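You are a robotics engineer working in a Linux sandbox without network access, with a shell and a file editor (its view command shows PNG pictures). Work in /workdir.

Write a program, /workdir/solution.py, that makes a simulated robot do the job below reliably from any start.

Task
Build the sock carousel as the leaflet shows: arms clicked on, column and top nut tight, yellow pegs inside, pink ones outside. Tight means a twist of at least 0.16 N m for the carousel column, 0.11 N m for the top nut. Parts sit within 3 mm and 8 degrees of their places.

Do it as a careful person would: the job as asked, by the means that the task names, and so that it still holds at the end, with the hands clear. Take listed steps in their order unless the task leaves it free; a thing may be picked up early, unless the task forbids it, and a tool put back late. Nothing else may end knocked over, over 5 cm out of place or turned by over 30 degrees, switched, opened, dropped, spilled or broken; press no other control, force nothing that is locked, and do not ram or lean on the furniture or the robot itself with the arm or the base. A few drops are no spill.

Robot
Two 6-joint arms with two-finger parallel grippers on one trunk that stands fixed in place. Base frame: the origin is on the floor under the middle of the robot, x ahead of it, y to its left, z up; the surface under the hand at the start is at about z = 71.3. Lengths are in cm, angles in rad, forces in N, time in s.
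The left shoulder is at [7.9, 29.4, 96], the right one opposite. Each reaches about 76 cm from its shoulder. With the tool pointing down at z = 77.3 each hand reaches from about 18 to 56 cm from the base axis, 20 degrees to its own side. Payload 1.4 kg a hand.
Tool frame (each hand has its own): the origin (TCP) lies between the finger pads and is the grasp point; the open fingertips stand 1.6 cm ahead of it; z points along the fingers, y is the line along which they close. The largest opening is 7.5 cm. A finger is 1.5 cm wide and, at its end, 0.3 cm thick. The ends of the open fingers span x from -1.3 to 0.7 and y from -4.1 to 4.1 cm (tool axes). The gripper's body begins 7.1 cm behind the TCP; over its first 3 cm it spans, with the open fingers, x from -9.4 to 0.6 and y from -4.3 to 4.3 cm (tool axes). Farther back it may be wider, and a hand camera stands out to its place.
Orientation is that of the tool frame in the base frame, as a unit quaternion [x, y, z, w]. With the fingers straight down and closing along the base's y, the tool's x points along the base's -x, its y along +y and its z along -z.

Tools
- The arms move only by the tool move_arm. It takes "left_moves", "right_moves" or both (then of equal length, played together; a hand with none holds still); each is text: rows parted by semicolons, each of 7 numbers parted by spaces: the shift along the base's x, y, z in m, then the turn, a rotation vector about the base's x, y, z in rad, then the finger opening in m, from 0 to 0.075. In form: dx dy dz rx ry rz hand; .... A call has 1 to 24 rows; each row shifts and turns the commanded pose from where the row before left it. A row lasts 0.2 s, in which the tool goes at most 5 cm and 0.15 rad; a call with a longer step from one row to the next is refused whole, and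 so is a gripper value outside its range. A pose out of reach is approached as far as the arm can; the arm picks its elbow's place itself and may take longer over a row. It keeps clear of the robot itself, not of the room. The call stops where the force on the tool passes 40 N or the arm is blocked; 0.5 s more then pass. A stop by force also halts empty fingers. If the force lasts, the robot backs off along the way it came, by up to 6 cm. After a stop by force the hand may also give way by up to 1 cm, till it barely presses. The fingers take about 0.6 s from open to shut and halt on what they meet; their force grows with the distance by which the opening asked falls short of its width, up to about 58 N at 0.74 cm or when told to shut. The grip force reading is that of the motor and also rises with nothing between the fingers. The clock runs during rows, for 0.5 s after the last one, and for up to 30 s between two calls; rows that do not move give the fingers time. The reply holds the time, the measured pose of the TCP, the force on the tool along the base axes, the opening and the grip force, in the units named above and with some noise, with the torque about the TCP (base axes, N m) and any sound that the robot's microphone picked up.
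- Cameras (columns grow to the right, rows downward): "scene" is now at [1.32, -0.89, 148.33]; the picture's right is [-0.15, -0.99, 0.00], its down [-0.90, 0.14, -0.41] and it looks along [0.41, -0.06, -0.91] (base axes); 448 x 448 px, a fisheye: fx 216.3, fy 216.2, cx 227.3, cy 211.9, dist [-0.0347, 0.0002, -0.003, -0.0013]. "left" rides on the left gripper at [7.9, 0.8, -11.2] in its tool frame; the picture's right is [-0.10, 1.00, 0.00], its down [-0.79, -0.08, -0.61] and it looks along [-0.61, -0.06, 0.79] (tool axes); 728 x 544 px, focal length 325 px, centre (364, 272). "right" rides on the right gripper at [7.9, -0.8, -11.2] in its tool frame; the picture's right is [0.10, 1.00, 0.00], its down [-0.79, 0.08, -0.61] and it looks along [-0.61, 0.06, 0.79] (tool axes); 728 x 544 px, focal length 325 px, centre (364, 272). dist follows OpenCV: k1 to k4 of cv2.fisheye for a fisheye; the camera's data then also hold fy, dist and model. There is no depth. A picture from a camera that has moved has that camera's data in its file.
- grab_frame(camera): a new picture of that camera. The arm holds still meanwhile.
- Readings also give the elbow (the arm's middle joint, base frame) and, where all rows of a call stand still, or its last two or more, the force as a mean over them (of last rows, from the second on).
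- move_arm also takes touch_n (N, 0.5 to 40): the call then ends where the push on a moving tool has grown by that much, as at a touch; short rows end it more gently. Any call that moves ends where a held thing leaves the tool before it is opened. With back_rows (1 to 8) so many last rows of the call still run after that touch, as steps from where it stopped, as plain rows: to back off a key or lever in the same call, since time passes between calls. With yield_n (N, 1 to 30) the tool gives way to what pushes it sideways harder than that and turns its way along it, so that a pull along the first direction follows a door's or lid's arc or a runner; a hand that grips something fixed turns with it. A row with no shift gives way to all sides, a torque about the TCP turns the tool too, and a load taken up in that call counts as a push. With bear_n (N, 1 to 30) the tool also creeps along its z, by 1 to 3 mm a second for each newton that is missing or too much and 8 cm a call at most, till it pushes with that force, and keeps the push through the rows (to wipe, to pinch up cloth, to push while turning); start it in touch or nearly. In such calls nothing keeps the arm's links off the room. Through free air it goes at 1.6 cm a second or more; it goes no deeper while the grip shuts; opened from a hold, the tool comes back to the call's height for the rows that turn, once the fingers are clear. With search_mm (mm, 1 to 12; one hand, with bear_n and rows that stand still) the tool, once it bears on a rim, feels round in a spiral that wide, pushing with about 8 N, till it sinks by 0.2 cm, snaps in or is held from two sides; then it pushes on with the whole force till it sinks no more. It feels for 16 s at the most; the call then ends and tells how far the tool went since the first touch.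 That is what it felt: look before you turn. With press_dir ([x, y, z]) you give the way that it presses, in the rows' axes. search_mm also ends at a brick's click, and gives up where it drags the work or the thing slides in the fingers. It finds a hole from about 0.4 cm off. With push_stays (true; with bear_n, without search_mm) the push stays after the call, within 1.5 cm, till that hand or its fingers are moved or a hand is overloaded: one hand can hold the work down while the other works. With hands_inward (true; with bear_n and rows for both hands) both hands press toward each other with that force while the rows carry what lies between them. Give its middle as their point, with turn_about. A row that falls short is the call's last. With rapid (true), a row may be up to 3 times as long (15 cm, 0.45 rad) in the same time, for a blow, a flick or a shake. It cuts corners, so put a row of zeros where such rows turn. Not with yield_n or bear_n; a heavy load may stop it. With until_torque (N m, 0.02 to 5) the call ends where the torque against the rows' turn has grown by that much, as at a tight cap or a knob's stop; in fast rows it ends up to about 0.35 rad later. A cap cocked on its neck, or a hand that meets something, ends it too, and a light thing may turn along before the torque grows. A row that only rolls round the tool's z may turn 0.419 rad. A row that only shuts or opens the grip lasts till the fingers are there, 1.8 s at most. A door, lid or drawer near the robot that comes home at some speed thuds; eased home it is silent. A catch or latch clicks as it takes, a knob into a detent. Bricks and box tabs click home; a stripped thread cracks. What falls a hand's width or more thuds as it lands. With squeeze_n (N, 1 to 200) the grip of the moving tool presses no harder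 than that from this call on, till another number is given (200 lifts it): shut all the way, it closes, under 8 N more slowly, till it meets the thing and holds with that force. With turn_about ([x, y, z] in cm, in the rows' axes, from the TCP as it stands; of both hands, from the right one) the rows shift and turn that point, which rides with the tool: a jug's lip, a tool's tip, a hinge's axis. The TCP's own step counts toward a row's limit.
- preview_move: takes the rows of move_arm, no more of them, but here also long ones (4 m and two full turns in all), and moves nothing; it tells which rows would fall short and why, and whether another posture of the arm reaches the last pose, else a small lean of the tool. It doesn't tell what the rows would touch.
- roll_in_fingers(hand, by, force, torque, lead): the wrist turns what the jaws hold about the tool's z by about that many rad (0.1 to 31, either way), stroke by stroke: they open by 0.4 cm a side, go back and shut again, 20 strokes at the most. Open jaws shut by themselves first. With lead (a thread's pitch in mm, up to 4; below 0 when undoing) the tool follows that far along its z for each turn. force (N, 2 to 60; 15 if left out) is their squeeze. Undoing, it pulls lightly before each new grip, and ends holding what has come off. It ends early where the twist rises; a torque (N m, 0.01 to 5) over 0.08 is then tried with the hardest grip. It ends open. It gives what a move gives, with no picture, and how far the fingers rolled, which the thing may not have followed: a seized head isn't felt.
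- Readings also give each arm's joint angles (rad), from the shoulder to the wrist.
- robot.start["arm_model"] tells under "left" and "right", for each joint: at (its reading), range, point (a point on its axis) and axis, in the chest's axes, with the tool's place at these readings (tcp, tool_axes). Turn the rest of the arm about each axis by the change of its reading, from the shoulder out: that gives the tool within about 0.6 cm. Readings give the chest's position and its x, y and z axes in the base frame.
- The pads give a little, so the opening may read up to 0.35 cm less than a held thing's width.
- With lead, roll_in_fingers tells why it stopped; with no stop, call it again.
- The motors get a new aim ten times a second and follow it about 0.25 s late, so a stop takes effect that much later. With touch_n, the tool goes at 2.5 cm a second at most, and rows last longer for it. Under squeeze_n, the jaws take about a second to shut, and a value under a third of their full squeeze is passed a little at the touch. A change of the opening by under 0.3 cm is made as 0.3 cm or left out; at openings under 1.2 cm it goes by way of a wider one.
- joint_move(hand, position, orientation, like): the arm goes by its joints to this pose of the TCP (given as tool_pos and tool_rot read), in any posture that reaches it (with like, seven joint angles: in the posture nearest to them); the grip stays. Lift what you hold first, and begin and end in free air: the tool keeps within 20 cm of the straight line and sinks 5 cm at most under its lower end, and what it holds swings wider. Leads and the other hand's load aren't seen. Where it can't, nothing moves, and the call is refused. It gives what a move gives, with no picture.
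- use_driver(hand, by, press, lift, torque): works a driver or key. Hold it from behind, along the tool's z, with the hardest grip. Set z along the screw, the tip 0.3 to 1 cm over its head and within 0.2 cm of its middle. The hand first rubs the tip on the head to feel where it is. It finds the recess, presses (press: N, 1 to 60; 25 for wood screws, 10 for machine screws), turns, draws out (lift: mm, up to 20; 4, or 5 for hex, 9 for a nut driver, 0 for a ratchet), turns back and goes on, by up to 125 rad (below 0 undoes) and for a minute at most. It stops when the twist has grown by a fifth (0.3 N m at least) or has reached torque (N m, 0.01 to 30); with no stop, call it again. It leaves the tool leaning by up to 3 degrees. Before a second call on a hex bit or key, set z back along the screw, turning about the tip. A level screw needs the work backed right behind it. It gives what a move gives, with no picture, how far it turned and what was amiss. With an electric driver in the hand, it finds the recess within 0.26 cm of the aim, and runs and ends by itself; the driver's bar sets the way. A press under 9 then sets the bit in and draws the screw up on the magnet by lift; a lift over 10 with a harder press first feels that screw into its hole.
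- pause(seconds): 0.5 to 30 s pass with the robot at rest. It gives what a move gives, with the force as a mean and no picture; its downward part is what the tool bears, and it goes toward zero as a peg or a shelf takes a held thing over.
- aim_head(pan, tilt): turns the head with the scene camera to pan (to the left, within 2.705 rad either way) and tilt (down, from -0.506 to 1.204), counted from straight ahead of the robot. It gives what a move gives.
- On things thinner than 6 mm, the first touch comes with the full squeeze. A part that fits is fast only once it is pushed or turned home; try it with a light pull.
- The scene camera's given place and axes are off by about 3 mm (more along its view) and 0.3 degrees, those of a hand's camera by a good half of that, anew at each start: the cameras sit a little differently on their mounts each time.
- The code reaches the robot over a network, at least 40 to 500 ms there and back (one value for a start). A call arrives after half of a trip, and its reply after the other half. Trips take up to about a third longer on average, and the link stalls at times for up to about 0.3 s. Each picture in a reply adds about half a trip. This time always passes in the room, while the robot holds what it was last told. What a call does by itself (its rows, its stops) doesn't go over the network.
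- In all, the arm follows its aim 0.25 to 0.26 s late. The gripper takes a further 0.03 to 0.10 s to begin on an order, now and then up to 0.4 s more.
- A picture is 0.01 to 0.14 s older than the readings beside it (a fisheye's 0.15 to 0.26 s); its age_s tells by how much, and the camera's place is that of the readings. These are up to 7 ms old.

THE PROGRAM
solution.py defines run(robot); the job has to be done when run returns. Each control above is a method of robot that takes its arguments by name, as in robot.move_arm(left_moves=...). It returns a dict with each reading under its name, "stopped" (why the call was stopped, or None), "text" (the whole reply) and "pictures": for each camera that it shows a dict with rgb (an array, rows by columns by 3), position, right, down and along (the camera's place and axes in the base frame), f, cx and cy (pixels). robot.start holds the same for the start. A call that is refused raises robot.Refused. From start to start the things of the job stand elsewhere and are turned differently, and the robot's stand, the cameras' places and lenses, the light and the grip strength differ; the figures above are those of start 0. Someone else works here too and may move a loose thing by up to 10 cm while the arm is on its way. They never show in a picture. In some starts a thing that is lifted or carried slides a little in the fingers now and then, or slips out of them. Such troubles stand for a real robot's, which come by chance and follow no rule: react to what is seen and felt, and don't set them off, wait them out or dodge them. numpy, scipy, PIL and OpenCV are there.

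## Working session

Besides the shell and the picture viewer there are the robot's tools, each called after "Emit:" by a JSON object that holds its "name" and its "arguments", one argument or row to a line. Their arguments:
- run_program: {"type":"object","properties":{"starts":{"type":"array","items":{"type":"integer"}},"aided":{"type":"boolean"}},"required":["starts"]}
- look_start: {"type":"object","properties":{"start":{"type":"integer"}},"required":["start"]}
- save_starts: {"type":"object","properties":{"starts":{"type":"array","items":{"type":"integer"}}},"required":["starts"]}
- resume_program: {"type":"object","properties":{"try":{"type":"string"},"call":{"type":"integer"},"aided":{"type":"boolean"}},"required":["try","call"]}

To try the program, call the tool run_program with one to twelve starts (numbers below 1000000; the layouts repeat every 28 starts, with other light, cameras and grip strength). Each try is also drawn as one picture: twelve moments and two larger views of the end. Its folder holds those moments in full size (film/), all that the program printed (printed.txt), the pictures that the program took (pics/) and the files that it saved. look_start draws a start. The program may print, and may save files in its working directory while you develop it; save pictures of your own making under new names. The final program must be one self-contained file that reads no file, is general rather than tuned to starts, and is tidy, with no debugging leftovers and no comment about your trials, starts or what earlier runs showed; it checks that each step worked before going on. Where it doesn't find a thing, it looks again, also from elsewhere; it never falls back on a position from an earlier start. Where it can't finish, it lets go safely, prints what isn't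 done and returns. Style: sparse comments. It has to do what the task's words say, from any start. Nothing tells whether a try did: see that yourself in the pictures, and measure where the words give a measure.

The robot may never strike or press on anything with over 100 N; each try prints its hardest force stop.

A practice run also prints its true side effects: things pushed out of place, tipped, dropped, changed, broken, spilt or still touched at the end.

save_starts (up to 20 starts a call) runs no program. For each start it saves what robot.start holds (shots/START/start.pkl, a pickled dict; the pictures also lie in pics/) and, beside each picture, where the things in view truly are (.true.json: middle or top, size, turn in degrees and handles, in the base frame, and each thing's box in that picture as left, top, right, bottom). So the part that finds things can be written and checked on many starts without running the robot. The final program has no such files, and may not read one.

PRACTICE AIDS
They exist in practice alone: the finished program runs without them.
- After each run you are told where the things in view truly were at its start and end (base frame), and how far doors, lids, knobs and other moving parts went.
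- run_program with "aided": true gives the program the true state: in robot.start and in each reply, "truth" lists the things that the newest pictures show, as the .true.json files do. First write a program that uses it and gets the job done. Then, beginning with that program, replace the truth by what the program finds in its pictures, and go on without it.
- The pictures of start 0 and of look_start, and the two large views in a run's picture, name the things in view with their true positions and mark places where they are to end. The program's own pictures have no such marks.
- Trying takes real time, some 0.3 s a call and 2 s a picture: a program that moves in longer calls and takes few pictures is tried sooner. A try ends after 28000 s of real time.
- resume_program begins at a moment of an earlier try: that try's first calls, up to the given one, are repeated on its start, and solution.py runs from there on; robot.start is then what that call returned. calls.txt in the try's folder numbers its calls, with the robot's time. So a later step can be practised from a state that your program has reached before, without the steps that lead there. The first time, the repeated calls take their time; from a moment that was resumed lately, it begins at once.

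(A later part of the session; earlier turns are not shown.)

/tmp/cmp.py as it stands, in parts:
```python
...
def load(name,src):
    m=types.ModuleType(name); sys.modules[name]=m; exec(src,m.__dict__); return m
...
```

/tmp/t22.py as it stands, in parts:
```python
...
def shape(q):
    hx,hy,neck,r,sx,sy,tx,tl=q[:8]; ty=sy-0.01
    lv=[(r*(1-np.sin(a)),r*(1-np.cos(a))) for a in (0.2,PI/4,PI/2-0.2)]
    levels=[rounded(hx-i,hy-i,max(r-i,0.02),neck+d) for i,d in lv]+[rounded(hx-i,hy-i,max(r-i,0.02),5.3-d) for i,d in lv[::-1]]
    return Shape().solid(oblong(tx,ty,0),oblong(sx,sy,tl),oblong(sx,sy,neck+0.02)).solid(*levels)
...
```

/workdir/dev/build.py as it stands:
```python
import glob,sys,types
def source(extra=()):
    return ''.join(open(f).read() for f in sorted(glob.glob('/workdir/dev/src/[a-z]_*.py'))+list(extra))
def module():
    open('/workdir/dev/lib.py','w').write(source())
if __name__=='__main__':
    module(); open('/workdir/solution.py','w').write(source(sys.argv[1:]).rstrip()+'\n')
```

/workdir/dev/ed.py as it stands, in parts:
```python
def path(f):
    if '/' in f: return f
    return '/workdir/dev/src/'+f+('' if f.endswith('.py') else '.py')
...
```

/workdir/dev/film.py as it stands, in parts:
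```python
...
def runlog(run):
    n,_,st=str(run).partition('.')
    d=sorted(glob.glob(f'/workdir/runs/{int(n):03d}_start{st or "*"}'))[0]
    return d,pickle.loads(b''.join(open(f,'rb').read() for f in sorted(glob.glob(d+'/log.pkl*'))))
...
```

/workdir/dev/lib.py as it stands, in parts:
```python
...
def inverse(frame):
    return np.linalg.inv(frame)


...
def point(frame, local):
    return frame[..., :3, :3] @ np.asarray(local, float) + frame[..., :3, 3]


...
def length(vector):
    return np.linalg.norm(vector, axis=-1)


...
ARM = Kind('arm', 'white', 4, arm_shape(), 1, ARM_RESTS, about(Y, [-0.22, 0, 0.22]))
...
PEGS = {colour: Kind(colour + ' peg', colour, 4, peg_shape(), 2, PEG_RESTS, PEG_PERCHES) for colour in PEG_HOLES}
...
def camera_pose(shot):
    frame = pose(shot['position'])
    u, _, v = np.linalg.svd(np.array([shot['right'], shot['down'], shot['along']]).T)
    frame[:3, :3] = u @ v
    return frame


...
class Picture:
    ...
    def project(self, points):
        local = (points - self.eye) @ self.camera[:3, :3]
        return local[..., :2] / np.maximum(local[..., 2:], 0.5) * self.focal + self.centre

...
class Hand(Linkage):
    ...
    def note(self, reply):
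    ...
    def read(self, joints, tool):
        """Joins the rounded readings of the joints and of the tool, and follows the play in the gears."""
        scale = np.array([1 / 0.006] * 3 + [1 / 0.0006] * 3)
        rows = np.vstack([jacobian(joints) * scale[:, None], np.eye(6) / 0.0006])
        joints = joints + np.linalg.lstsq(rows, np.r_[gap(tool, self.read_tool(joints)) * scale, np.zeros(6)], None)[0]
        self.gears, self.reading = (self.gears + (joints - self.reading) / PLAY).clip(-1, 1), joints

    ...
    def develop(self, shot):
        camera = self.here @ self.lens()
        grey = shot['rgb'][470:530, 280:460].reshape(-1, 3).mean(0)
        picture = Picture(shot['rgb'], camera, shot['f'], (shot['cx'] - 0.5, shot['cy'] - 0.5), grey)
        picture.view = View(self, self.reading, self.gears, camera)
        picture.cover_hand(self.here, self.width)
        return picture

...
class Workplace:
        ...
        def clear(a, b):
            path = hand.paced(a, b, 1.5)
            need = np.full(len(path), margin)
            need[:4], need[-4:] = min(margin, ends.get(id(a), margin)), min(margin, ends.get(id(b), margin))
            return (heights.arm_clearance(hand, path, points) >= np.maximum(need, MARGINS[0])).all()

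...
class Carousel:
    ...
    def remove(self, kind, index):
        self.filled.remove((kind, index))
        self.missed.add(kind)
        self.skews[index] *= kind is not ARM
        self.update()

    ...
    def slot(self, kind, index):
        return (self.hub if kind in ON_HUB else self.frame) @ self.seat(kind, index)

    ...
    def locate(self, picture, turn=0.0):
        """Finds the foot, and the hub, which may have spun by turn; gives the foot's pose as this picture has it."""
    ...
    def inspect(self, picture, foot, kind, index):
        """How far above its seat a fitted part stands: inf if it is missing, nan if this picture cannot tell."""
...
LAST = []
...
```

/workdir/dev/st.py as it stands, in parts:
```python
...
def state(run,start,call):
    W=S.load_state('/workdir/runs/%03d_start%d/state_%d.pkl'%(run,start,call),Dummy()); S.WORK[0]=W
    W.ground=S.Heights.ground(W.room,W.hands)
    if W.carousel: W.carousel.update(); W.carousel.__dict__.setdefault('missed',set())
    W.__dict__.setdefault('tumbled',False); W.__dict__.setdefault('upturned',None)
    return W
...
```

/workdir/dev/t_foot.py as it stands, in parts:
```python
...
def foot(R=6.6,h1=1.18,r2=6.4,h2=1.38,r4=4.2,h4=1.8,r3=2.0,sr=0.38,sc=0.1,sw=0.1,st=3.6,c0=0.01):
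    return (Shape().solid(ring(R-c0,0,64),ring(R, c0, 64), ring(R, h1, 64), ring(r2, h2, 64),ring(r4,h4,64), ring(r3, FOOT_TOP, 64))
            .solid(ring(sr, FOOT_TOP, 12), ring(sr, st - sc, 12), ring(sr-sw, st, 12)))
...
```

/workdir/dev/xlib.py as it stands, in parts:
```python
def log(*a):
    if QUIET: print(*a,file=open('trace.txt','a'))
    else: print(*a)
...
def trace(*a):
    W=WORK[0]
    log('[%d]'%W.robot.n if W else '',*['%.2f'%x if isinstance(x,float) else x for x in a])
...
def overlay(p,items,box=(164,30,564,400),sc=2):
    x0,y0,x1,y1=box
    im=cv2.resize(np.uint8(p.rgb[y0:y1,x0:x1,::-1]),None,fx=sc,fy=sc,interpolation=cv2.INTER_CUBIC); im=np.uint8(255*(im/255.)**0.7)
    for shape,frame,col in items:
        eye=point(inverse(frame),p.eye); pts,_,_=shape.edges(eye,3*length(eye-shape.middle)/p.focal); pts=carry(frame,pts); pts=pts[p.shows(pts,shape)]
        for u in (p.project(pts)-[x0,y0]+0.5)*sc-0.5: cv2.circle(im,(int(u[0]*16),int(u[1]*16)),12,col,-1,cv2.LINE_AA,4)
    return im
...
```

```bash
cd /workdir && cat dev/st.py && cat dev/film.py && cat dev/py && cat dev/devrun.py | head -150
```

```text
import sys; sys.path.insert(0,'/workdir/dev')
import build,types
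S=types.ModuleType('S'); sys.modules['S']=S
exec(compile(build.source(['/workdir/dev/devrun.py','/workdir/dev/xlib.py']),'S','exec'),S.__dict__)
S.QUIET=False
class Dummy:
    n=0; truth=None
    class Refused(Exception): pass
def state(run,start,call):
    W=S.load_state('/workdir/runs/%03d_start%d/state_%d.pkl'%(run,start,call),Dummy()); S.WORK[0]=W
    W.ground=S.Heights.ground(W.room,W.hands)
    if W.carousel: W.carousel.update(); W.carousel.__dict__.setdefault('missed',set())
    W.__dict__.setdefault('tumbled',False); W.__dict__.setdefault('upturned',None)
    return W
globals().update({k:v for k,v in S.__dict__.items() if not k.startswith('__')})
"""python3 dev/film.py RUN 'call numbers' ncols scale box"""
import pickle,sys,cv2,numpy as np,glob
def runlog(run):
    n,_,st=str(run).partition('.')
    d=sorted(glob.glob(f'/workdir/runs/{int(n):03d}_start{st or "*"}'))[0]
    return d,pickle.loads(b''.join(open(f,'rb').read() for f in sorted(glob.glob(d+'/log.pkl*'))))
def shots(L):
    for e in L['log']:
        for c,p in (e.get('r',{}).get('pictures') or {}).items(): yield e['n'],c,p,e
def dec(p): return dict(p,rgb=cv2.imdecode(p['rgb'],1))
if __name__=='__main__':
    d,L=runlog(sys.argv[1]); P=list(shots(L)); print([n for n,*_ in P])
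    want=eval(sys.argv[2]); nc=int(sys.argv[3]); sc=float(sys.argv[4]); x0,y0,x1,y1=eval(sys.argv[5]) if len(sys.argv)>5 else (0,0,728,420)
    ims=[]
    for k,(n,c,p,e) in enumerate(P):
        if n in want or k-len(P) in want:
            im=dec(p)['rgb'][...,::-1]
            if im.shape[1]!=728: im=cv2.copyMakeBorder(im,0,96,0,280,0)
            im=cv2.resize(im[y0:y1,x0:x1],None,fx=sc,fy=sc,interpolation=cv2.INTER_CUBIC if sc>1 else cv2.INTER_AREA)
            cv2.putText(im,'%d %s'%(n,c[0]),(5,20),0,0.6,(0,255,255),2); ims.append(im)
    while len(ims)%nc: ims.append(np.zeros_like(ims[0]))
    cv2.imwrite('/workdir/dev/a.png',np.vstack([np.hstack(ims[i:i+nc]) for i in range(0,len(ims),nc)]))
#!/bin/bash
PYTHONPATH=$PYTHONPATH:/workdir/dev OMP_NUM_THREADS=1 OPENBLAS_NUM_THREADS=1 python3 "$@"
import pickle,time,sys,io,traceback
np.set_printoptions(precision=2,suppress=True,linewidth=200)
class Logged:
    def __init__(s,robot,base=0):
        s._r=robot; s.start=robot.start; s.Refused=robot.Refused; s.log=[]; s.n=base; s.truth=robot.start.get('truth')
    def __getattr__(s,name):
        def f(**kw):
            try: r=getattr(s._r,name)(**kw)
            except s.Refused as e:
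                s.n+=1; s.log.append(dict(kind=name,kw=kw,refused=str(e),n=s.n)); raise
            s.n+=1; s.truth=r.get('truth',s.truth); d=dict(r)
            if d.get('pictures'): d['pictures']={c:dict(p,rgb=cv2.imencode('.png',p['rgb'])[1]) for c,p in d['pictures'].items()}
            s.log.append(dict(kind=name,kw=kw,r=d,n=s.n)); return r
        return f
    def save(s):
        b=pickle.dumps(dict(start=s.start,log=s.log))
        for i in range(0,len(b),35000000): open('log.pkl.%02d'%(i//35000000),'wb').write(b[i:i+35000000])
def _registry():
    g=globals(); reg={'kind%d'%i:k for i,k in enumerate(KINDS)}
    reg.update({'cls'+n:v for n,v in g.items() if isinstance(v,type) and v.__module__==Hand.__module__})
    return reg
def dump_state(obj,name):
    reg={id(v):k for k,v in _registry().items()}
    class P(pickle.Pickler):
        def persistent_id(s,o):
            if isinstance(o,Logged): return 'robot'
            if isinstance(o,(Picture,Heights)): return 'none'
            return reg.get(id(o))
    P(open(name,'wb')).dump(obj)
def load_state(name,robot):
    reg=_registry(); reg['robot']=robot; reg['none']=None
    class U(pickle.Unpickler):
        def persistent_load(s,k): return reg[k]
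    return U(open(name,'rb')).load()
def true_things(robot,word): return [t for t in robot.truth or [] if word in t['name']]
```

```bash
cd /workdir && sed -n 1,260p dev/src/c_vision.py
```

```text
# ---------------------------------------------------------------- pictures

def finger_shape(side):
    def level(back, front, thickness, z):
        return oblong((front - back) / 2, thickness / 2, z, (front + back) / 2, side * thickness / 2)
    return (Shape().solid(level(-2.2, 0.6, 0.6, 0), level(-0.7, 0.45, 0.3, 1.6))
            .solid(level(-4.0, 0.65, 1.3, -2), level(-2.2, 0.6, 0.6, 0))
            .solid(level(-6.3, 0.7, 2.6, -4), level(-4.0, 0.65, 1.3, -2))
            .solid(level(-10, 0.7, 2.6, -8), level(-10, 0.7, 2.6, -5.3), level(-6.3, 0.7, 2.6, -4)))


FINGERS = {side: finger_shape(side) for side in (-1, 1)}
PALM = Shape().solid(oblong(5.5, 5, -12, -4.8), oblong(5.5, 5, -5.7, -4.8))


def camera_pose(shot):
    frame = pose(shot['position'])
    u, _, v = np.linalg.svd(np.array([shot['right'], shot['down'], shot['along']]).T)
    frame[:3, :3] = u @ v
    return frame


def grow(mask, pixels):
    size = 2 * abs(int(pixels)) + 1
    kernel = cv2.getStructuringElement(cv2.MORPH_ELLIPSE, (size, size))
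    return (cv2.dilate if pixels > 0 else cv2.erode)(mask.astype(np.uint8), kernel) > 0


TINTS = {'yellow': (0.75, 0.75, -1.5), 'pink': (1.3, -2, 0.7)}


class Picture:
    """A pinhole picture with its colour masks. clear lies outside the outlines of all its covers; free also has what
    shows in front of them by its other colour; props is where a known part is seen."""

    def __init__(self, rgb, camera, focal, centre, grey):
        self.rgb, self.camera, self.focal, self.centre = rgb.astype(np.float32), camera, focal, np.array(centre)
        self.size = np.array(rgb.shape[1::-1])
        smooth = cv2.GaussianBlur(self.rgb, (0, 0), 0.8) * (grey.mean() / grey) + 3
        red, blue = np.log(smooth[..., 0] / smooth[..., 1]), np.log(smooth[..., 2] / smooth[..., 1])
        light = smooth.mean(2)
        table = (red < -0.1) & (red > -0.33) & (blue > 0.03)
        self.light = np.median(light[table]) if table.mean() > 0.02 else 2 * grey.mean()
        self.masks = {'table': table, 'teal': red < -0.42, 'pink': (red > 0.17) & (blue > 0.02),
                      'yellow': (blue < -0.3) & (blue + 2.2 * red < -0.2),
                      'wood': (red > 0.12) & (blue < -0.18) & (blue + 2.2 * red > -0.2),
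                      'white': (np.abs(red) < 0.085) & (np.abs(blue) < 0.09) & (light > 0.8 * self.light)}
        self.free = self.clear = np.ones(table.shape, bool)
        self.props = ~self.free
        self.covers, self.view, self.gamma = [], None, 2.7

    @property
    def eye(self):
        return self.camera[:3, 3]

    def project(self, points):
        local = (points - self.eye) @ self.camera[:3, :3]
        return local[..., :2] / np.maximum(local[..., 2:], 0.5) * self.focal + self.centre

    def index(self, points):
        pixels = np.round(self.project(points)).astype(int).clip(0, self.size - 1)
        return pixels[..., 1], pixels[..., 0]

    def depth(self, points):
        return (points - self.eye) @ self.camera[:3, 2]

    def cast(self, pixel, height):
        ray = self.camera[:3, :3] @ np.r_[(pixel - self.centre) / self.focal, 1]
        return self.eye + ray * (height - self.eye[2]) / min(ray[2], -1e-3)

    def shows(self, points, skip=None):
        pixels = self.project(points)
        shown = ((pixels >= 4) & (pixels < self.size - 4)).all(-1) & (self.depth(points) > 2)
        doubtful = np.flatnonzero(shown)[~self.clear[tuple(pixels[shown].astype(int).T[::-1])]]
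        for shape, frame, margin in self.covers:
            if len(doubtful) and shape is not skip:
                back = inverse(frame)
                shown[doubtful] &= ~shape.hides(carry(back, points[doubtful]), point(back, self.eye), margin)
        return shown

    def draw(self, shape, frame, corner=(0, 0), size=None, scale=1.0, holes=False):
        """The outline of a shape, filled, in a window of the picture."""
        mask = np.zeros(tuple(self.size if size is None else size)[::-1], np.uint8)

        def fill(points, value):
            points = carry(frame, points)
            if self.depth(points).max() > 0.5:
                pixels = (self.project(points) - corner + 0.5) * scale - 0.5
                cv2.fillConvexPoly(mask, cv2.convexHull(np.int32(pixels.clip(-5000, 5000) * 16)), value, cv2.LINE_8, 4)
        for solid in shape.solids:
            fill(solid, 1)
        for rim, facing in shape.holes if holes else ():
            if (self.eye - point(frame, rim[0])) @ frame[:3, :3] @ facing > 0:
                fill(rim, 0)
        return mask > 0

    def window(self, shape, frame, margin):
        pixels = self.project(carry(frame, shape.corners)).clip(-300, self.size + 300)
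        corner = np.floor(pixels.min(0) - margin).astype(int)
        return corner, np.ceil(pixels.max(0) + margin).astype(int) - corner

    def cover(self, shape, frame, margin):
        outside = ~grow(self.draw(shape, frame), 1.5 + abs(margin) * self.focal / 10)
        self.covers, self.clear = self.covers + [(shape, frame, margin)], self.clear & outside
        for colour in ('yellow', 'pink', 'teal', 'white'):
            if shape.colour not in (None, colour):
                outside = outside | self.masks[colour]
        self.free, self.props = self.free & outside, self.props | ~outside if shape.colour else self.props

    def covered(self, bodies, margin):
        twin = copy.copy(self)
        for shape, frame in bodies:
            twin.cover(shape, frame, margin)
        return twin

    def tinted(self, colour):
        """For the pegs' colours, a twin that shows how much there is of it rather than light and shade."""
        twin = copy.copy(self)
        if colour in TINTS:
            twin.rgb, twin.gamma = np.dstack([self.rgb @ np.float32(TINTS[colour])] * 3), 1
        return twin

    def cover_hand(self, tool, opening):
        self.cover(PALM, tool, 0.2)
        for side, finger in FINGERS.items():
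            self.cover(finger, tool @ pose(side * opening / 2 * Y), 0.13)


def crop(image, corner, size):
    return cv2.warpAffine(image.astype(np.float32), np.float32([[1, 0, -corner[0]], [0, 1, -corner[1]]]),
                          (int(size[0]), int(size[1])), flags=cv2.INTER_NEAREST)


def find_edges(picture, pixels, normals, reach):
    """Distance along each normal to the nearest strong edge, and its strength. Blur is even only in linear light."""
    steps = np.arange(-reach - 2, reach + 2.01, 0.5)
    along = np.c_[-normals[:, 1], normals[:, 0]]
    profile = 0
    for side in (-1, 0, 1):
        at = np.float32(pixels[:, None] + steps[:, None] * normals[:, None] + side * along[:, None])
        profile = profile + cv2.remap(picture.rgb, at[..., 0], at[..., 1], cv2.INTER_LINEAR) / 3
    rise, steps = length(profile[:, 4:] - profile[:, :-4]) * 95 / picture.light, steps[2:-2]
    peak = np.zeros_like(rise)
    peak[:, 1:-1] = (rise[:, 1:-1] >= rise[:, :-2]) & (rise[:, 1:-1] > rise[:, 2:])
    best = (rise * peak * np.exp(-0.8 * (steps / reach) ** 2)).argmax(1).clip(1, len(steps) - 2)
    rows, linear = np.arange(len(best)), profile ** picture.gamma
    a, b, c = (length(linear[rows, best + k + 4] - linear[rows, best + k]) for k in (-1, 0, 1))
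    return steps[best] + (0.25 * (a - c) / np.minimum(a - 2 * b + c, -1e-6)).clip(-0.8, 0.8), (rise * peak)[rows, best]


def edge_rows(picture, shape, frame, reach):
    """For each visible edge point: its miss in pixels, how a nudge of the shape moves it, strength and share."""
    eye = point(inverse(frame), picture.eye)
    points, directions, share = shape.edges(eye, 4 * length(eye - shape.middle) / picture.focal)
    points, directions = carry(frame, points), directions @ frame[:3, :3].T
    keep = picture.shows(points, shape)
    if keep.sum() < 6:
        return np.zeros(0), np.zeros((0, 6)), np.zeros(0), np.zeros(0)
    points, directions = points[keep], directions[keep]
    pixels = picture.project(points)
    along = unit(picture.project(points + 1e-3 * directions) - pixels)
    normals = np.c_[-along[:, 1], along[:, 0]]
    miss, strength = find_edges(picture, pixels, normals, reach)
    slope = np.c_[normals * picture.focal, -(normals * (pixels - picture.centre)).sum(1)]
    slope = slope / picture.depth(points)[:, None] @ picture.camera[:3, :3].T
    return miss, np.c_[slope, np.cross(points - frame[:3, 3], slope)], strength, share[keep]


def stiffness(spread, axes=np.eye(3)):
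    return both(axes) @ np.diag(1.0 / np.square(spread)) @ both(axes).T


@dataclass
class Fit:
    """frame with the information and pull of the edges about it, and the share of edges that were met."""
    frame: np.ndarray
    information: np.ndarray
    pull: np.ndarray
    met: float
    count: float


def fit(pictures, shape, start, prior, centre=None, reaches=(5, 4, 3, 2, 2)):
    """Moves a shape from start until its edges lie on those of the pictures; prior holds it to centre."""
    frame, centre = start, start if centre is None else centre
    for reach in reaches:
        miss, rows, strength, share = map(np.concatenate, zip(*(edge_rows(p, shape, frame, reach) for p in pictures)))
        step, rest = np.zeros(6), miss
        for _ in range(4):
            weight = share * np.minimum(strength / 25, 1) ** 2 / (1 + (3 * rest / reach) ** 2) ** 2
            information, pull = rows.T @ (rows * weight[:, None]), rows.T @ (weight * miss)
            step = np.linalg.solve(information + prior, pull + prior @ gap(centre, frame))
            rest = miss - rows @ step
        frame = nudge(frame, step)
    met = (share * (np.abs(rest) < 0.9) * np.minimum(strength / 15, 1)).sum() / (share.sum() + 1)
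    return Fit(frame, information, pull - information @ step, met, share.sum())


def agreement(picture, shape, frame, reach):
    """How well the shape's edges, as they stand, lie on edges of the picture."""
    miss, _, strength, share = edge_rows(picture, shape, frame, reach)
    return (share * np.tanh(strength / 15) * np.exp(-2 * (miss / reach) ** 2)).sum() / (share.sum() + 10)


def hunt(picture, shape, frame, reach):
    """The few poses up to reach across the picture in which the shape's edges agree best."""
    ticks = np.linspace(-reach, reach, 11)
    trials = shifted(frame, np.array(list(product(ticks, ticks))) @ picture.camera[:3, :2].T)
    return sorted(trials, key=lambda trial: -agreement(picture, shape, trial, 5))[:4]


def coverage(picture, kind, frame):
    """Shares of the outline in view and of the right colour, and of its border of that colour and on known ground."""
    if picture.depth(carry(frame, kind.shape.corners)).min() < 2:
        return 0, 0, 0, 0
    corner, size = picture.window(kind.shape, frame, 8)
    body = picture.draw(kind.shape, frame, corner, size)
    core = grow(picture.draw(kind.shape, frame, corner, size, holes=True), -1)
    border = grow(body, 5) & ~grow(body, 2)
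    free, colour, table, props = (crop(mask, corner, size) > 0 for mask in
                                  (picture.free, picture.masks[kind.colour], picture.masks['table'], picture.props))

    def share(mask, region):
        return (mask & region).sum() / (region.sum() + 1e-3)
    ground = share(table | props, border & (free | props))
    return share(free, body), share(colour, core & free), share(colour, border & free), ground


def match_outline(picture, kind, frames, evidence, reach):
    """Slides each pose's outline over the evidence; gives the best score and shift in pixels for each."""
    middle = picture.project(point(frames[0], kind.shape.middle))
    extent = max(np.abs(picture.project(carry(frame, kind.shape.corners)) - middle).max() for frame in frames[::2])
    scale = min(1.0, 30 / extent)
    half, reach = int(extent * scale) + 5, int(reach * scale) + 2
    corner = middle + 0.5 - (half + reach) / scale
    warp = np.float32([[scale, 0, (0.5 - corner[0]) * scale - 0.5], [0, scale, (0.5 - corner[1]) * scale - 0.5]])
    patch = cv2.warpAffine(evidence, warp, (2 * (half + reach),) * 2)
    found = []
    for frame in frames:
        body = picture.draw(kind.shape, frame, corner + reach / scale, (2 * half, 2 * half), scale, holes=True)
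        border = grow(body, 3) & ~body
        template = np.float32(body / (body.sum() + 1) - border / (border.sum() + 1))
        _, score, _, best = cv2.minMaxLoc(cv2.matchTemplate(patch, template, cv2.TM_CCORR))
        found.append((score, (np.array(best) - reach) / scale))
    return found


def snap(picture, kind, frame, reach):
    """Slides a pose sideways by up to reach, until its outline covers the part's colour."""
    colour, table = (picture.masks[name] & picture.free for name in (kind.colour, 'table'))
    middle = point(frame, kind.shape.middle)
    if picture.depth(carry(frame, kind.shape.corners)).min() < 2:
        return frame
    (score, shift), = match_outline(picture, kind, [frame], np.float32(colour + 0.45 * ~(colour | table)),
                                    reach * picture.focal / picture.depth(middle))
    return shifted(frame, picture.cast(picture.project(middle) + shift, middle[2]) - middle) if score > 0.4 else frame


@dataclass
class Sighting:
```

```bash
cd /workdir && cat dev/src/f_hand.py
```

```text
# ---------------------------------------------------------------- moving a hand

FRICTION = np.array([0.0075, 0.019, 0.011, 0.0095, 0.0125, 0.0125])
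STIFFNESS = np.array([70, 70, 60, 10, 10, 10])
PLAY = np.array([0.003, 0.003, 0.002, 0.002, 0.003, 0.003])
SCATTER = np.array([0.0018, 0.004, 0.0035, 0.003, 0.002, 0.0015])
SHOULDER = np.eye(6)[1]
JOINT_SETS = np.array(list(np.ndindex((2,) * 6)))[1:]


def jacobian(joints):
    """How each joint moves the tool, in cm and rad."""
    frames = chain(joints)
    axes = np.stack([frame[..., :3, :3] @ axis for frame, axis in zip(frames, AXES)], -2)
    arms = np.stack([frames[-1][..., :3, 3] - frame[..., :3, 3] for frame in frames[:-1]], -2)
    return np.swapaxes(np.concatenate([np.cross(axes, arms), axes], -1), -1, -2)


def bend(joints, force):
    """The lead with which the soft joints make the tool press with this force."""
    return np.asarray(force) / 100 @ jacobian(joints)[..., :3, :] / STIFFNESS


@dataclass
class Load:
    """A part in the fingers; seat is its pose in the tool frame, taken is that pose as of the pick or the last slip."""
    kind: Kind
    seat: np.ndarray
    taken: np.ndarray
    width: float
    move: Move

    @property
    def points(self):
        return carry(self.seat, cloud(self.kind.shape, 0.8))


class Hand(Linkage):
    """One arm in motion. Its joints stop short of their aim, so the aim runs ahead by a lead for each direction."""

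    def __init__(self, robot, name):
        super().__init__(name, robot.start)
        self.robot, self.told, self.anchored, self.heard = robot, WIDE, False, ''
        self.reading, self.gears = np.zeros(6), np.zeros(6)
        self.load, self.last_held, self.failures = None, np.full(3, -100.0), []
        self.note(robot.start)
        self.aim = self.reading
        self.leads = self.usual_leads = np.array([-FRICTION, FRICTION])

    def note(self, reply):
        self.reply = reply
        self.heard += str(reply.get('heard') or '')
        self.read(self.from_reading(reply[self.name + '_joint angles']), read_pose(reply, self.name))
        self.width = reply[self.name + '_gripper_width']
        self.force = np.array(reply.get(self.name + '_mean force', reply[self.name + '_wrist_force']))
        self.torque = np.array(reply[self.name + '_torque'])
        if self.load:
            self.last_held = self.here[:3, 3]

    def read(self, joints, tool):
        """Joins the rounded readings of the joints and of the tool, and follows the play in the gears."""
        scale = np.array([1 / 0.006] * 3 + [1 / 0.0006] * 3)
        rows = np.vstack([jacobian(joints) * scale[:, None], np.eye(6) / 0.0006])
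        joints = joints + np.linalg.lstsq(rows, np.r_[gap(tool, self.read_tool(joints)) * scale, np.zeros(6)], None)[0]
        self.gears, self.reading = (self.gears + (joints - self.reading) / PLAY).clip(-1, 1), joints

    @property
    def joints(self):
        return self.reading + self.errors[24:] * self.gears

    @property
    def here(self):
        return self.tool(self.joints)

    def look(self):
        shot = self.robot.grab_frame(camera=self.name)['pictures'][self.name]
        self.read(self.reading, camera_pose(shot) @ inverse(self.mount))
        return self.develop(shot)

    def develop(self, shot):
        camera = self.here @ self.lens()
        grey = shot['rgb'][470:530, 280:460].reshape(-1, 3).mean(0)
        picture = Picture(shot['rgb'], camera, shot['f'], (shot['cx'] - 0.5, shot['cy'] - 0.5), grey)
        picture.view = View(self, self.reading, self.gears, camera)
        picture.cover_hand(self.here, self.width)
        return picture

    def send(self, aims, opening=None, **options):
        """Plays the aims as rows; tells whether all of them ran."""
        if np.isnan(aims).any():
            raise Trouble('the %s hand does not reach so far' % self.name)
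        self.told = self.told if opening is None else min(opening, WIDE)
        while len(aims):
            stops = np.vstack([self.aim, aims])
            tools = self.read_tool(stops)
            steps = gap(tools[1:], tools[:-1]) / (3 if options.get('rapid') else 1)
            counts = np.maximum(length(steps[:, :3]) / 4.5, length(steps[:, 3:]) / 0.14).astype(int) + 2
            aims = np.vstack([np.linspace(a, b, count)[1:] for a, b, count in zip(stops, stops[1:], counts)])
            batch, aims = np.vstack([self.aim, aims[:24]]), aims[24:]
            tools = self.read_tool(batch)
            rows = gap(tools[1:], tools[:-1]) * [0.01, 0.01, 0.01, 1, 1, 1]
            text = '; '.join(' '.join('%.6f' % value for value in (*row, self.told / 100)) for row in rows)
            self.aim = batch[-1]
            self.note(self.robot.move_arm(**{self.name + '_moves': text}, **options))
            if self.reply['stopped']:
                self.aim, self.anchored = self.reading, False
                return False
            if 'out of reach' in self.reply['text']:
                self.anchor()
        return True

    def lead_along(self, path, slack=0.0015):
        aims, aim, at = [], self.joints + (self.aim - self.joints).clip(*self.leads), self.joints
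        for stop in path:
            moves = np.abs(stop - at) > slack
            aim = np.where(moves, stop + np.where(stop > at, self.leads[1], self.leads[0]), aim)
            at = np.where(moves, stop, at)
            aims.append(aim)
        return np.array(aims)

    def follow(self, path, push=0.0, opening=None, way=-Z, **options):
        """Takes the tool along a path of joints, pressing along way with push; the fingers move first."""
        aims = np.clip(self.lead_along(path) + bend(path, push * way), self.low, self.high)
        if opening is not None and abs(min(opening, WIDE) - self.told) > 0.05:
            aims = np.vstack([self.aim, aims])
        return self.send(aims, opening, **options)

    def paced(self, start, end, pace):
        tools = self.read_tool(np.linspace(start, end, 9))
        steps = gap(tools[1:], tools[:-1])
        count = 8 * max(length(steps[:, :3]).max() / pace, length(steps[:, 3:]).max() / (0.03 * pace + 0.005))
        return np.linspace(start, end, int(count) + 2)[1:]

    def swing(self, *stops, pace=4.0, **options):
        stops = [self.joints, *stops]
        return self.follow(np.vstack([self.paced(a, b, pace) for a, b in zip(stops, stops[1:])]), **options)

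    def line(self, target, pace):
        """Joints that take the tool straight toward target, as far as the arm reaches."""
        start = self.tool(self.joints)
        step = gap(target, start)
        count = int(max(length(step[:3]) / pace, length(step[3:]) / 0.12)) + 1
        path = self.joints_for(nudge(start, np.outer(np.arange(count + 1) / count, step)))
        path = path[np.cumprod(self.leeway(path) > -0.02) > 0]
        return path[1:] if len(path) > 1 else self.joints[None]

    def slide(self, target, pace=1.5, **options):
        return self.follow(self.line(target, pace), **options)

    def lift(self, height, pace=1.5):
        """Straight up as far as the arm reaches, and the rest by the shoulder."""
        path = self.line(shifted(self.here, height * Z), pace)
        rest = (height + (self.here - self.tool(path[-1]))[2, 3]) / self.slopes(UPRIGHT)[2, 1]
        self.follow(np.vstack([path, self.paced(path[-1], path[-1] + rest * SHOULDER, pace)]))

    def stay(self, rows, opening=None, **options):
        return self.send(np.tile(self.aim, (rows, 1)), opening, **options)

    def relax(self):
        """Takes the strain off the joints, so that nothing springs when the fingers open."""
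        self.send(np.tile(self.joints + self.leads.mean(0), (2, 1)))

    def limited(self, joints):
        return joints.clip(self.low + FRICTION, self.high - FRICTION)

    def step_to(self, goal, least=0.0015):
        """A short step in free air, from which the leads are learnt. No aim stays where its joint is about to slip."""
        start, goal = self.joints, self.limited(goal)
        aims = self.lead_along(np.vstack([self.paced(start, goal, 0.8), goal, goal]), least)
        rest = goal + (aims[-1] - goal).clip(*(self.leads + np.outer([0.4, -0.4], FRICTION)))
        if not self.send(np.vstack([aims, rest]).clip(self.low, self.high)):
            raise Trouble('the %s hand has met something' % self.name)
        if 'out of reach' not in self.reply['text']:
            sent, moved = (np.outer([-1, 1], end - start) > least for end in (goal, self.joints))
            leads = self.leads + 0.6 * (goal - self.joints).clip(-0.01, 0.01) * sent
            self.leads = leads.clip(np.outer([-1.4, 0.6], FRICTION) - 0.007, np.outer([-0.6, 1.4], FRICTION) + 0.007)
            self.usual_leads = self.usual_leads + 0.12 * (self.leads - self.usual_leads) * (sent & moved)

    def settle(self, target, within=0.1, tries=4):
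        goal = self.line(target, 2.0)[-1]
        for _ in range(tries):
            miss = gap(self.tool(goal), self.here)
            if length(miss[:3]) + 4 * length(miss[3:]) > within + 0.02:
                self.step_to(goal)

    def slopes(self, tip):
        """How each joint moves a frame that rides on the tool."""
        return lever(self.here[:3, :3] @ tip[:3, 3]) @ both(self.base(self.errors)[:3, :3]) @ jacobian(self.joints)

    def miss(self, tip, rim, hover, weights):
        """How far tip is from hovering over rim so that the shoulder alone lowers it in, weighted along rim's axes."""
        way = self.slopes(tip)[:3, 1] / self.slopes(tip)[2, 1]
        weight = weights @ both(rim[:3, :3]).T
        weight[:, 2] -= weight[:, :2] @ way[:2] * bool(hover)
        return weight @ gap(shifted(rim, hover * way), self.here @ tip), weight @ self.slopes(tip)

    def trim(self, *aim, tries=4):
        """Takes out the miss with those joints that do it most exactly."""
        for _ in range(tries):
            miss, slopes = self.miss(*aim)
            if length(miss) < 0.8:
                break
            steps = self.limited(self.joints + np.linalg.pinv(slopes * JOINT_SETS[:, None]) @ miss) - self.joints
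            left = ((steps @ slopes.T - miss) ** 2).sum(1) + JOINT_SETS @ (length(slopes.T) * SCATTER) ** 2
            self.step_to(self.joints + steps[left.argmin()], 1e-4)

    def dip(self, tip, depth):
        """Lowers tip by the shoulder alone."""
        self.follow(self.joints - np.outer([0.5, 1, 1], depth / self.slopes(tip)[2, 1] * SHOULDER))

    def land(self, target):
        """Lowers the tool step by step until the load bears on something; gives its height over target."""
        for height in np.arange((self.here - target)[2, 3] - 0.3, -1.3, -0.3):
            before = self.here
            self.slide(shifted(target, height * Z))
            trace('   land', height, (self.here - target)[2, 3], self.force)
            if (before - self.here)[2, 3] < 0.12 and (self.here - target)[2, 3] > height + 0.35 * (height > 0.1):
                break
        self.relax()
        return (self.here - target)[2, 3]

    def points(self):
        return hand_points(self.width, self.load.points) if self.load else hand_points(self.width)

    def holds(self):
        return bool(self.load) and -0.5 < self.width - self.load.width < 0.35

    def check_load(self):
        if not self.holds():
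            raise Trouble('the %s is not held properly' % self.load.kind.name)

    def anchor(self):
        """Makes the aim known again after the robot has moved it by itself."""
        tool = self.read_tool(self.reading)
        self.aim, self.anchored = self.reading, False
        with suppress(self.robot.Refused):
            self.note(self.robot.joint_move(hand=self.name, position=list(tool[:3, 3]),
                                            orientation=list(Rotation.from_matrix(tool[:3, :3]).as_quat()),
                                            like=list(self.to_reading(self.aim))))
            self.anchored = True
```

```bash
cd /workdir && cat dev/xlib.py | head -80; ls runs/092_start134 | head -50; grep -c inspect runs/092_start*/trace.txt; df -h /workdir | tail -1
```

```text
def log(*a):
    if QUIET: print(*a,file=open('trace.txt','a'))
    else: print(*a)
QUIET=True
def tr(robot,*words): return [(x['centre'],x['yaw'],x['tilt'],x['foot_top_z'][0]) for w in words for x in true_things(robot,w) if 'thumb' not in x['name']]
def near(robot,word,p,r=4): return [(x['centre'],x['yaw'],x['tilt'],x['foot_top_z'][0]) for x in true_things(robot,word) if length(np.array(x['centre'])[:2]-p[:2])<r and x['centre'][2]>p[2]-5]
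def trace(*a):
    W=WORK[0]
    log('[%d]'%W.robot.n if W else '',*['%.2f'%x if isinstance(x,float) else x for x in a])
def say(h,tag,word=None):
    r=h.reply; t=r['text']; extra=[l for l in t.split('\n') if not l.startswith(('left','right','time','chest','head'))]
    print('[%d] %s t=%.0f'%(h.robot.n,tag,r['time_s']),h.here[:3,3],'lag',np.round((h.joints-h.aim)*100,1),'w %.2f F'%h.width,h.force,'T',h.torque,'|',' '.join(extra)[:200],near(h.robot,word,h.here[:3,3]) if word else '')
def boot(robot,path):
    import re
    robot=Logged(robot,int(re.findall(r'(\d+)\.pkl',path)[0])); W=load_state(path,robot); WORK[0]=W
    for h in W.hands:
        if not hasattr(h,'gears'): h.gears=np.tanh((h.aim-h.reading)/0.003); h.heard=''
    for v in W.map.views:
        if not hasattr(v,'gears'): v.gears=None if v.lag is None else np.tanh(v.lag/0.003); W.map.old=True
    if W.map.__dict__.pop('old',0): W.map.adjust()
    W.__dict__.setdefault('tumbled',False); W.__dict__.setdefault('upturned',None); W.doubt=0
    if W.carousel: W.carousel.__dict__.setdefault('lost',False); W.carousel.__dict__.setdefault('missed',set())
    for h in W.hands: h.__dict__.setdefault('failures',[]); h.__dict__.setdefault('last_held',np.full(3,-100.)); h.__dict__.setdefault('usual_leads',np.array([-FRICTION,FRICTION]))
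    if W.carousel: W.carousel.__dict__.setdefault('skews',np.zeros(4)); W.carousel.__dict__.setdefault('unchecked',[]); W.carousel.update()
    if hasattr(W.room,'frame'):
        L=pickle.load(open(path.rsplit('/',1)[0]+'/log.pkl','rb')); p=[e['r']['pictures']['scene'] for e in L['log'] if e['kw'].get('camera')=='scene'][0]
        W.room=W.map.room=Room(plan_view(dict(p,rgb=cv2.imdecode(p['rgb'],1)))); W.ground=Heights.ground(W.room,W.hands)
    W.ground=Heights.ground(W.room,W.hands)
    return robot,W
def checkpoint(W,loud=True):
    dump_state(W,'state_%d.pkl'%W.robot.n); log('== state %d t=%.0f cpu=%.0f'%(W.robot.n,max(h.reply['time_s'] for h in W.hands),time.process_time()),[(k.name,i) for k,i in W.carousel.filled][-1:])
def report(W,robot=None):
    for q in W.map.parts: print('  %-11s'%q.kind.name,q.middle,'%.0f'%(heading(q.frame[:3,0 if q.upright else 2])*57.3),q.upright,q.looks,'%.2f'%q.merit)
def overlay(p,items,box=(164,30,564,400),sc=2):
    x0,y0,x1,y1=box
    im=cv2.resize(np.uint8(p.rgb[y0:y1,x0:x1,::-1]),None,fx=sc,fy=sc,interpolation=cv2.INTER_CUBIC); im=np.uint8(255*(im/255.)**0.7)
    for shape,frame,col in items:
        eye=point(inverse(frame),p.eye); pts,_,_=shape.edges(eye,3*length(eye-shape.middle)/p.focal); pts=carry(frame,pts); pts=pts[p.shows(pts,shape)]
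        for u in (p.project(pts)-[x0,y0]+0.5)*sc-0.5: cv2.circle(im,(int(u[0]*16),int(u[1]*16)),12,col,-1,cv2.LINE_AA,4)
    return im
def debug(hand,p,held=None,slot=None):
    W=WORK[0]; n=hand.robot.n; C=W.carousel; b,c=LAST[:2]; arm=LAST[2] if len(LAST)>2 else None
    im=overlay(p,([(hand.load.kind.shape,held,(0,0,255))] if held is not None else [])+[(C.stem,b.frame,(0,255,255))]+([(ARM.shape,arm.frame,(0,255,0))] if arm else [(C.rotor,c.frame,(0,255,0))] if c else []))
    m=' '.join('%.2f/%d'%(x.met,x.count) for x in (b,c,arm) if x)
    cv2.putText(im,'%d %s'%(n,m),(5,25),0,0.8,(255,255,0),2); cv2.imwrite('ov_%04d.jpg'%n,im)
    extra=''
    if held is not None and hand.load.kind is ARM:
        hub=tr(hand.robot,'hub'); me=sorted(true_things(hand.robot,'carousel arm'),key=lambda x:length(np.array(x['centre'])-held[:3,3]))[:1]
        if hub and me: extra='SKEW seen %.1f true %.0f'%(-gap(slot,held)[5]*57.3,wrap(me[0]['yaw']-hub[0][1],90))
    if held is not None:
        kind=hand.load.kind; mid=point(held,kind.shape.middle); T=hand.robot.truth or []
        ref,word=(point(arm.frame,ARM.shape.middle),'carousel arm') if arm else (point(c.frame,HUB.shape.middle),'hub') if kind is ARM else (point(b.frame,FOOT.shape.middle),'foot')
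        near1=lambda w,p:min([np.array(x['centre']) for x in T if w in x['name'] and 'block' not in x['name']]+[np.full(3,999.)],key=lambda q:length(q-p))
        sight=unit(point(held,FITTINGS[kind].lip)-p.eye); true=near1(kind.name.split()[-1],mid)-near1(word,ref); e=mid-ref-true; e0=point(hand.here@hand.load.taken,kind.shape.middle)-ref-true
        extra+=' ERR %s lean %.0f along %.2f prior %.2f lat %.2f'%(kind.name.split()[0],hand.load.move.grip.leans[0]*57.3,e@sight,e0@sight,length(e-e@sight*sight))
    log('   [%d] met'%n,m,'dz %.2f'%(b.frame[2,3]-74),'spun',C.spun[:3,3],np.round(angles(C.spun[:3,:3])*57.3,1),[t[1:3] for t in tr(hand.robot,'hub')],extra)
WORK=[None]
calls.txt
film
film.png
log.pkl.00
log.pkl.01
log.pkl.02
log.pkl.03
log.pkl.04
ov_0174.jpg
ov_0181.jpg
ov_0185.jpg
ov_0187.jpg
ov_0195.jpg
ov_0197.jpg
ov_0231.jpg
ov_0273.jpg
ov_0275.jpg
ov_0281.jpg
ov_0283.jpg
ov_0298.jpg
ov_0308.jpg
ov_0310.jpg
ov_0313.jpg
ov_0316.jpg
ov_0318.jpg
ov_0322.jpg
ov_0326.jpg
ov_0346.jpg
ov_0348.jpg
ov_0351.jpg
ov_0354.jpg
ov_0356.jpg
ov_0360.jpg
ov_0364.jpg
ov_0369.jpg
ov_0374.jpg
ov_0402.jpg
ov_0404.jpg
ov_0407.jpg
ov_0409.jpg
ov_0412.jpg
ov_0416.jpg
ov_0420.jpg
ov_0455.jpg
ov_0459.jpg
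ov_0464.jpg
ov_0466.jpg
ov_0469.jpg
ov_0472.jpg
ov_0475.jpg
runs/092_start123/trace.txt:27
runs/092_start126/trace.txt:28
runs/092_start128/trace.txt:27
runs/092_start129/trace.txt:34
runs/092_start130/trace.txt:27
runs/092_start132/trace.txt:29
runs/092_start133/trace.txt:34
runs/092_start134/trace.txt:30
runs/092_start135/trace.txt:27
runs/092_start136/trace.txt:32
runs/092_start137/trace.txt:29
runs/092_start138/trace.txt:30
/dev/vda        252G   32G   50G  40% /
```

```bash
cd /workdir && cat > dev/inspdb.py <<'E'
"""collects the pictures with which pegs were inspected"""
import sys,glob,re,pickle,os
import film
out=[]
for d in sorted(sum((glob.glob('/workdir/runs/%03d_start*'%r) for r in (81,84,92)),[])):
    if not os.path.exists(d+'/trace.txt'): continue
    run,start=map(int,re.findall(r'(\d+)_start(\d+)',d)[0])
    calls={}
    for l in open(d+'/trace.txt'):
        m=re.match(r'\[(\d+)\] inspect (\w+) peg (\d) (\S+) met (\S+) (\S+) colour (\S+) (\S+)',l)
        if m: calls.setdefault(int(m[1]),[]).append((m[2],int(m[3]),float(m[4]),float(m[5]),float(m[7]),float(m[8])))
    if not calls: continue
    states=sorted(int(re.findall(r'(\d+)\.pkl',f)[0]) for f in glob.glob(d+'/state_*.pkl'))
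    _,L=film.runlog('%d.%d'%(run,start)); log={e['n']:e for e in L['log']}
    for n,rows in calls.items():
        st=min([s for s in states if s>=n] or [states[-1]])
        e=log[n]; (cam,shot),=e['r']['pictures'].items()
        notes=[{k:v for k,v in log[i]['r'].items() if k not in('pictures','truth')} for i in range(max(1,n-25),n) if 'r' in log[i] and log[i]['kind'] in('move_arm','joint_move') and (cam+'_moves' in log[i]['kw'] or log[i]['kw'].get('hand')==cam)]
        out.append(dict(run=run,start=start,n=n,state=st,cam=cam,shot=shot,notes=notes,truth=e['r'].get('truth'),rows=rows))
    print(run,start,len(calls),flush=True)
pickle.dump(out,open('/workdir/dev/insp.pkl','wb'))
E
dev/py dev/inspdb.py | tr '\n' ';'; ls -la dev/insp.pkl
```

```text
81 100 12;81 101 17;81 102 12;81 105 13;81 106 11;81 107 12;81 96 11;81 97 13;81 98 10;81 99 14;84 108 11;84 109 11;84 110 12;84 111 17;84 112 14;84 113 12;84 114 10;84 115 11;84 116 12;84 117 15;84 118 12;84 119 10;92 123 11;92 126 12;92 128 11;92 129 15;92 130 11;92 132 11;92 133 14;92 134 12;92 135 12;92 136 13;92 137 13;92 138 13;-rw-r--r-- 1 agent agent 239629524 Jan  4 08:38 dev/insp.pkl
```

```bash
cd /workdir && cat > dev/insptest.py <<'E'
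import sys,pickle,time
from st import *
import st,film
S=st.S
S.trace=lambda *a:None
def prepare(r):
    W=state(r['run'],r['start'],r['state']); h=[h for h in W.hands if h.name==r['cam']][0]; h.load=None
    for q in r['notes']: h.note(q)
    shot=film.dec(r['shot']); h.read(h.reading,camera_pose(shot)@inverse(h.mount))
    return W,h,h.develop(shot)
def truth(r,C,kind,i,foot):
    T=r['truth']; f=[t for t in T if 'column' in t['name'] or 'foot' in t['name'] or 'hub' in t['name']]
    if not f: return np.nan
    off=(np.array(f[0]['centre'])-C.frame[:3,3])*[1,1,0]
    p=point(C.slot(kind,i),kind.shape.middle)+off
    c=[np.array(t['centre']) for t in T if 'peg' in t['name'] and kind.colour in t['name'] and length((np.array(t['centre'])-p)[:2])<2.2 and t['centre'][2]>82]
    return c[0][2]-p[2] if c else np.inf
if __name__=='__main__':
    DB=pickle.load(open('/workdir/dev/insp.pkl','rb')); k,m=int(sys.argv[2]),int(sys.argv[3]); out=[]
    for r in DB[k::m]:
        W,h,pic=prepare(r); C=W.carousel
        try: foot=C.locate(pic,0.4)
        except Trouble: continue
        asked={(c,i):hh for c,i,hh,*_ in r['rows']}
        for kind in PEGS.values():
            for i in range(4):
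                had=(kind,i) in C.filled
                if not had: C.filled.append((kind,i))
                t=time.process_time(); res=C.inspect(pic,foot,kind,i)
                out.append((r['run'],r['start'],r['n'],kind.colour,i,had,(kind.colour,i) in asked,truth(r,C,kind,i,foot),res,asked.get((kind.colour,i)),time.process_time()-t))
                if not had: C.filled.remove((kind,i))
    pickle.dump(out,open('/tmp/insp_%s_%d.pkl'%(sys.argv[1],k),'wb'))
E
cat > dev/inspsum.py <<'E'
import sys,pickle,glob,numpy as np
O=sum((pickle.load(open(f,'rb')) for f in sorted(glob.glob('/tmp/insp_%s_*.pkl'%sys.argv[1]))),[])
def cls(x): return 'nan' if np.isnan(x) else 'missing' if np.isinf(x) else 'ok' if x<0.2 else 'proud'
from collections import Counter
for name,f in (('filled, asked',lambda o:o[5] and o[6]),('filled, other',lambda o:o[5] and not o[6]),('empty',lambda o:not o[5] and np.isinf(o[7]))):
    print(name,dict(Counter(cls(o[8]) for o in O if f(o))))
print('time',np.mean([o[-1] for o in O]))
h=np.array([o[8] for o in O if o[5] and np.isfinite(o[8])]); print(np.percentile(h,[0,1,5,50,95,99,100]).round(2))
if len(sys.argv)>2:
    for o in O:
        if (o[5] and cls(o[8]) in('missing','proud') or not o[5] and cls(o[8]) in('ok','proud')) and (o[6] or sys.argv[2]=='all'): print(*['%.2f'%x if isinstance(x,float) else x for x in o[:-1]])
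E
time (dev/py dev/insptest.py old 0 2 & dev/py dev/insptest.py old 1 2; wait); python3 dev/inspsum.py old asked
```

```text
filled, asked {'ok': 548, 'proud': 58, 'missing': 6, 'nan': 111}
filled, other {'ok': 775, 'proud': 67, 'nan': 718, 'missing': 31}
empty {'nan': 306, 'missing': 736}
time 0.23130195016964317
[-0.25 -0.12 -0.05  0.02  0.41  1.51  2.64]
81 100 1170 pink 2 True True 0.08 0.29 0.28
81 100 1219 pink 0 True True 0.04 0.23 0.23
81 101 705 pink 3 True True 0.08 inf 2.35
81 101 788 pink 0 True True 0.34 0.38 0.38
81 102 830 yellow 0 True True 0.03 0.45 0.45
81 105 808 pink 1 True True 2.80 2.25 2.26
81 105 818 pink 1 True True 2.79 2.42 2.42
81 105 844 pink 2 True True 0.06 2.30 2.30
81 107 793 yellow 1 True True 0.39 0.32 0.32
81 96 849 yellow 2 True True 0.12 2.64 2.64
81 97 797 pink 2 True True -0.00 0.67 -0.09
81 99 946 pink 1 True True -0.02 2.33 1.78
84 108 730 pink 3 True True 0.29 0.29 -0.06
84 109 793 pink 0 True True 0.24 1.18 -0.14
84 109 913 pink 0 True True 0.01 0.20 0.20
84 110 803 pink 3 True True -0.04 0.68 0.34
84 110 888 yellow 1 True True 0.05 0.21 0.21
84 110 888 yellow 3 True True 0.06 0.72 0.72
84 112 866 pink 3 True True -0.04 0.26 -0.08
84 115 702 pink 0 True True -0.07 0.57 0.17
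84 116 756 pink 3 True True 0.12 inf 2.87
84 117 708 pink 3 True True -0.05 0.33 0.33
84 118 731 pink 0 True True 0.14 0.56 0.00
84 118 848 pink 0 True True 0.08 0.23 0.23
84 119 1016 pink 3 True True 0.01 0.33 -0.01
92 126 876 pink 1 True True 2.25 2.14 2.14
92 129 766 pink 0 True True 0.11 0.23 0.55
92 129 824 pink 1 True True -0.04 0.43 0.25
92 132 759 pink 1 True True 0.10 0.39 0.40
92 133 1393 pink 3 True True -0.00 0.53 0.67
92 135 801 pink 2 True True 0.09 0.30 0.30
92 136 622 yellow 3 True True 0.07 0.34 0.34
92 137 791 pink 0 True True -0.02 0.56 0.38
92 137 875 pink 1 True True -0.01 0.24 0.75
81 100 1217 pink 0 True True -0.01 inf 3.18
81 101 738 pink 2 True True 0.02 1.47 1.39
81 101 858 yellow 3 True True 0.05 1.27 1.27
81 102 783 pink 1 True True 0.08 0.61 0.01
81 107 598 yellow 1 True True 0.38 0.24 0.17
81 107 795 yellow 1 True True 0.41 0.32 0.32
81 99 941 pink 1 True True 0.07 inf 2.96
84 111 690 pink 2 True True 0.09 0.69 0.69
84 111 779 pink 0 True True -0.04 0.21 0.03
84 111 827 pink 0 True True 0.05 0.94 0.94
84 112 732 pink 2 True True 0.06 inf 2.46
84 113 850 pink 3 True True 0.09 1.81 1.81
84 116 676 pink 1 True True 0.15 1.18 0.30
84 117 671 pink 2 True True 0.09 0.69 0.69
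84 117 766 pink 0 True True -0.10 0.21 0.39
84 118 842 yellow 0 True True 0.01 1.09 0.01
92 126 878 pink 1 True True 2.23 2.06 2.06
92 128 785 pink 1 True True 0.16 0.27 0.37
92 129 830 pink 1 True True 0.18 0.81 0.77
92 129 854 pink 1 True True -0.03 2.40 2.40
92 130 997 pink 3 True True -0.04 0.35 -0.10
92 132 1072 yellow 3 True True -0.03 0.21 0.21
92 132 1072 pink 3 True True -0.09 0.33 0.33
92 133 1166 pink 0 True True 0.09 0.85 0.69
92 133 1401 pink 0 True True 0.05 0.25 0.25
92 134 809 pink 2 True True -0.12 0.20 -0.01
92 135 603 yellow 0 True True 0.07 0.26 0.10
92 135 726 pink 3 True True 0.11 0.67 0.59
92 136 830 pink 1 True True 0.03 inf 2.87
92 138 860 pink 2 True True 0.24 0.85 0.82
real	8m19.644s
user	16m16.890s
sys	0m6.639s
```

```bash
cd /workdir && cat > dev/inspview.py <<'E'
import sys,pickle
from insptest import *
DB=pickle.load(open('/workdir/dev/insp.pkl','rb')); ims=[]
fits=[]; oldfit=S.fit
def spy(*a,**k):
    r=oldfit(*a,**k); fits.append((a[1],r)); return r
S.fit=spy
for spec in sys.argv[1:]:
    run,start,n,col,i=spec.split(','); i=int(i); kind=PEGS[col]
    r=[r for r in DB if (r['run'],r['start'],r['n'])==(int(run),int(start),int(n))][0]
    W,h,pic=prepare(r); C=W.carousel; foot=C.locate(pic,0.4); drift=foot@inverse(C.frame)
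    if (kind,i) not in C.filled: C.filled.append((kind,i))
    fits.clear(); res=C.inspect(pic,foot,kind,i)
    u=pic.project(point(drift@C.slot(kind,i),kind.shape.middle)).astype(int); R=75
    x0,y0=np.clip(u-R,0,pic.size-2*R)
    items=[(ARM.shape,drift@C.slot(ARM,i),(255,0,0)),(ARM.shape,S.LAST[2].frame,(0,255,0))] if len(S.LAST)>2 else []
    items+=[(s,f.frame,(0,255,255)) for s,f in fits if s is kind.shape][-1:]
    im=overlay(pic,items,(x0,y0,x0+2*R,y0+2*R),3); cv2.putText(im,'%s %.2f'%(spec,res),(5,20),0,0.6,(255,255,0),2); ims.append(im)
while len(ims)%4: ims.append(0*ims[0])
cv2.imwrite('/workdir/dev/a.png',np.vstack([np.hstack(ims[i:i+4]) for i in range(0,len(ims),4)]))
E
dev/py dev/inspview.py 81,101,705,pink,3 81,105,844,pink,2 81,96,849,yellow,2 81,99,946,pink,1 84,110,888,yellow,3 84,116,756,pink,3 81,101,858,yellow,3 84,111,690,pink,2 84,111,827,pink,0 84,113,850,pink,3 92,129,854,pink,1 92,138,860,pink,2
```

```text
(no output)
```

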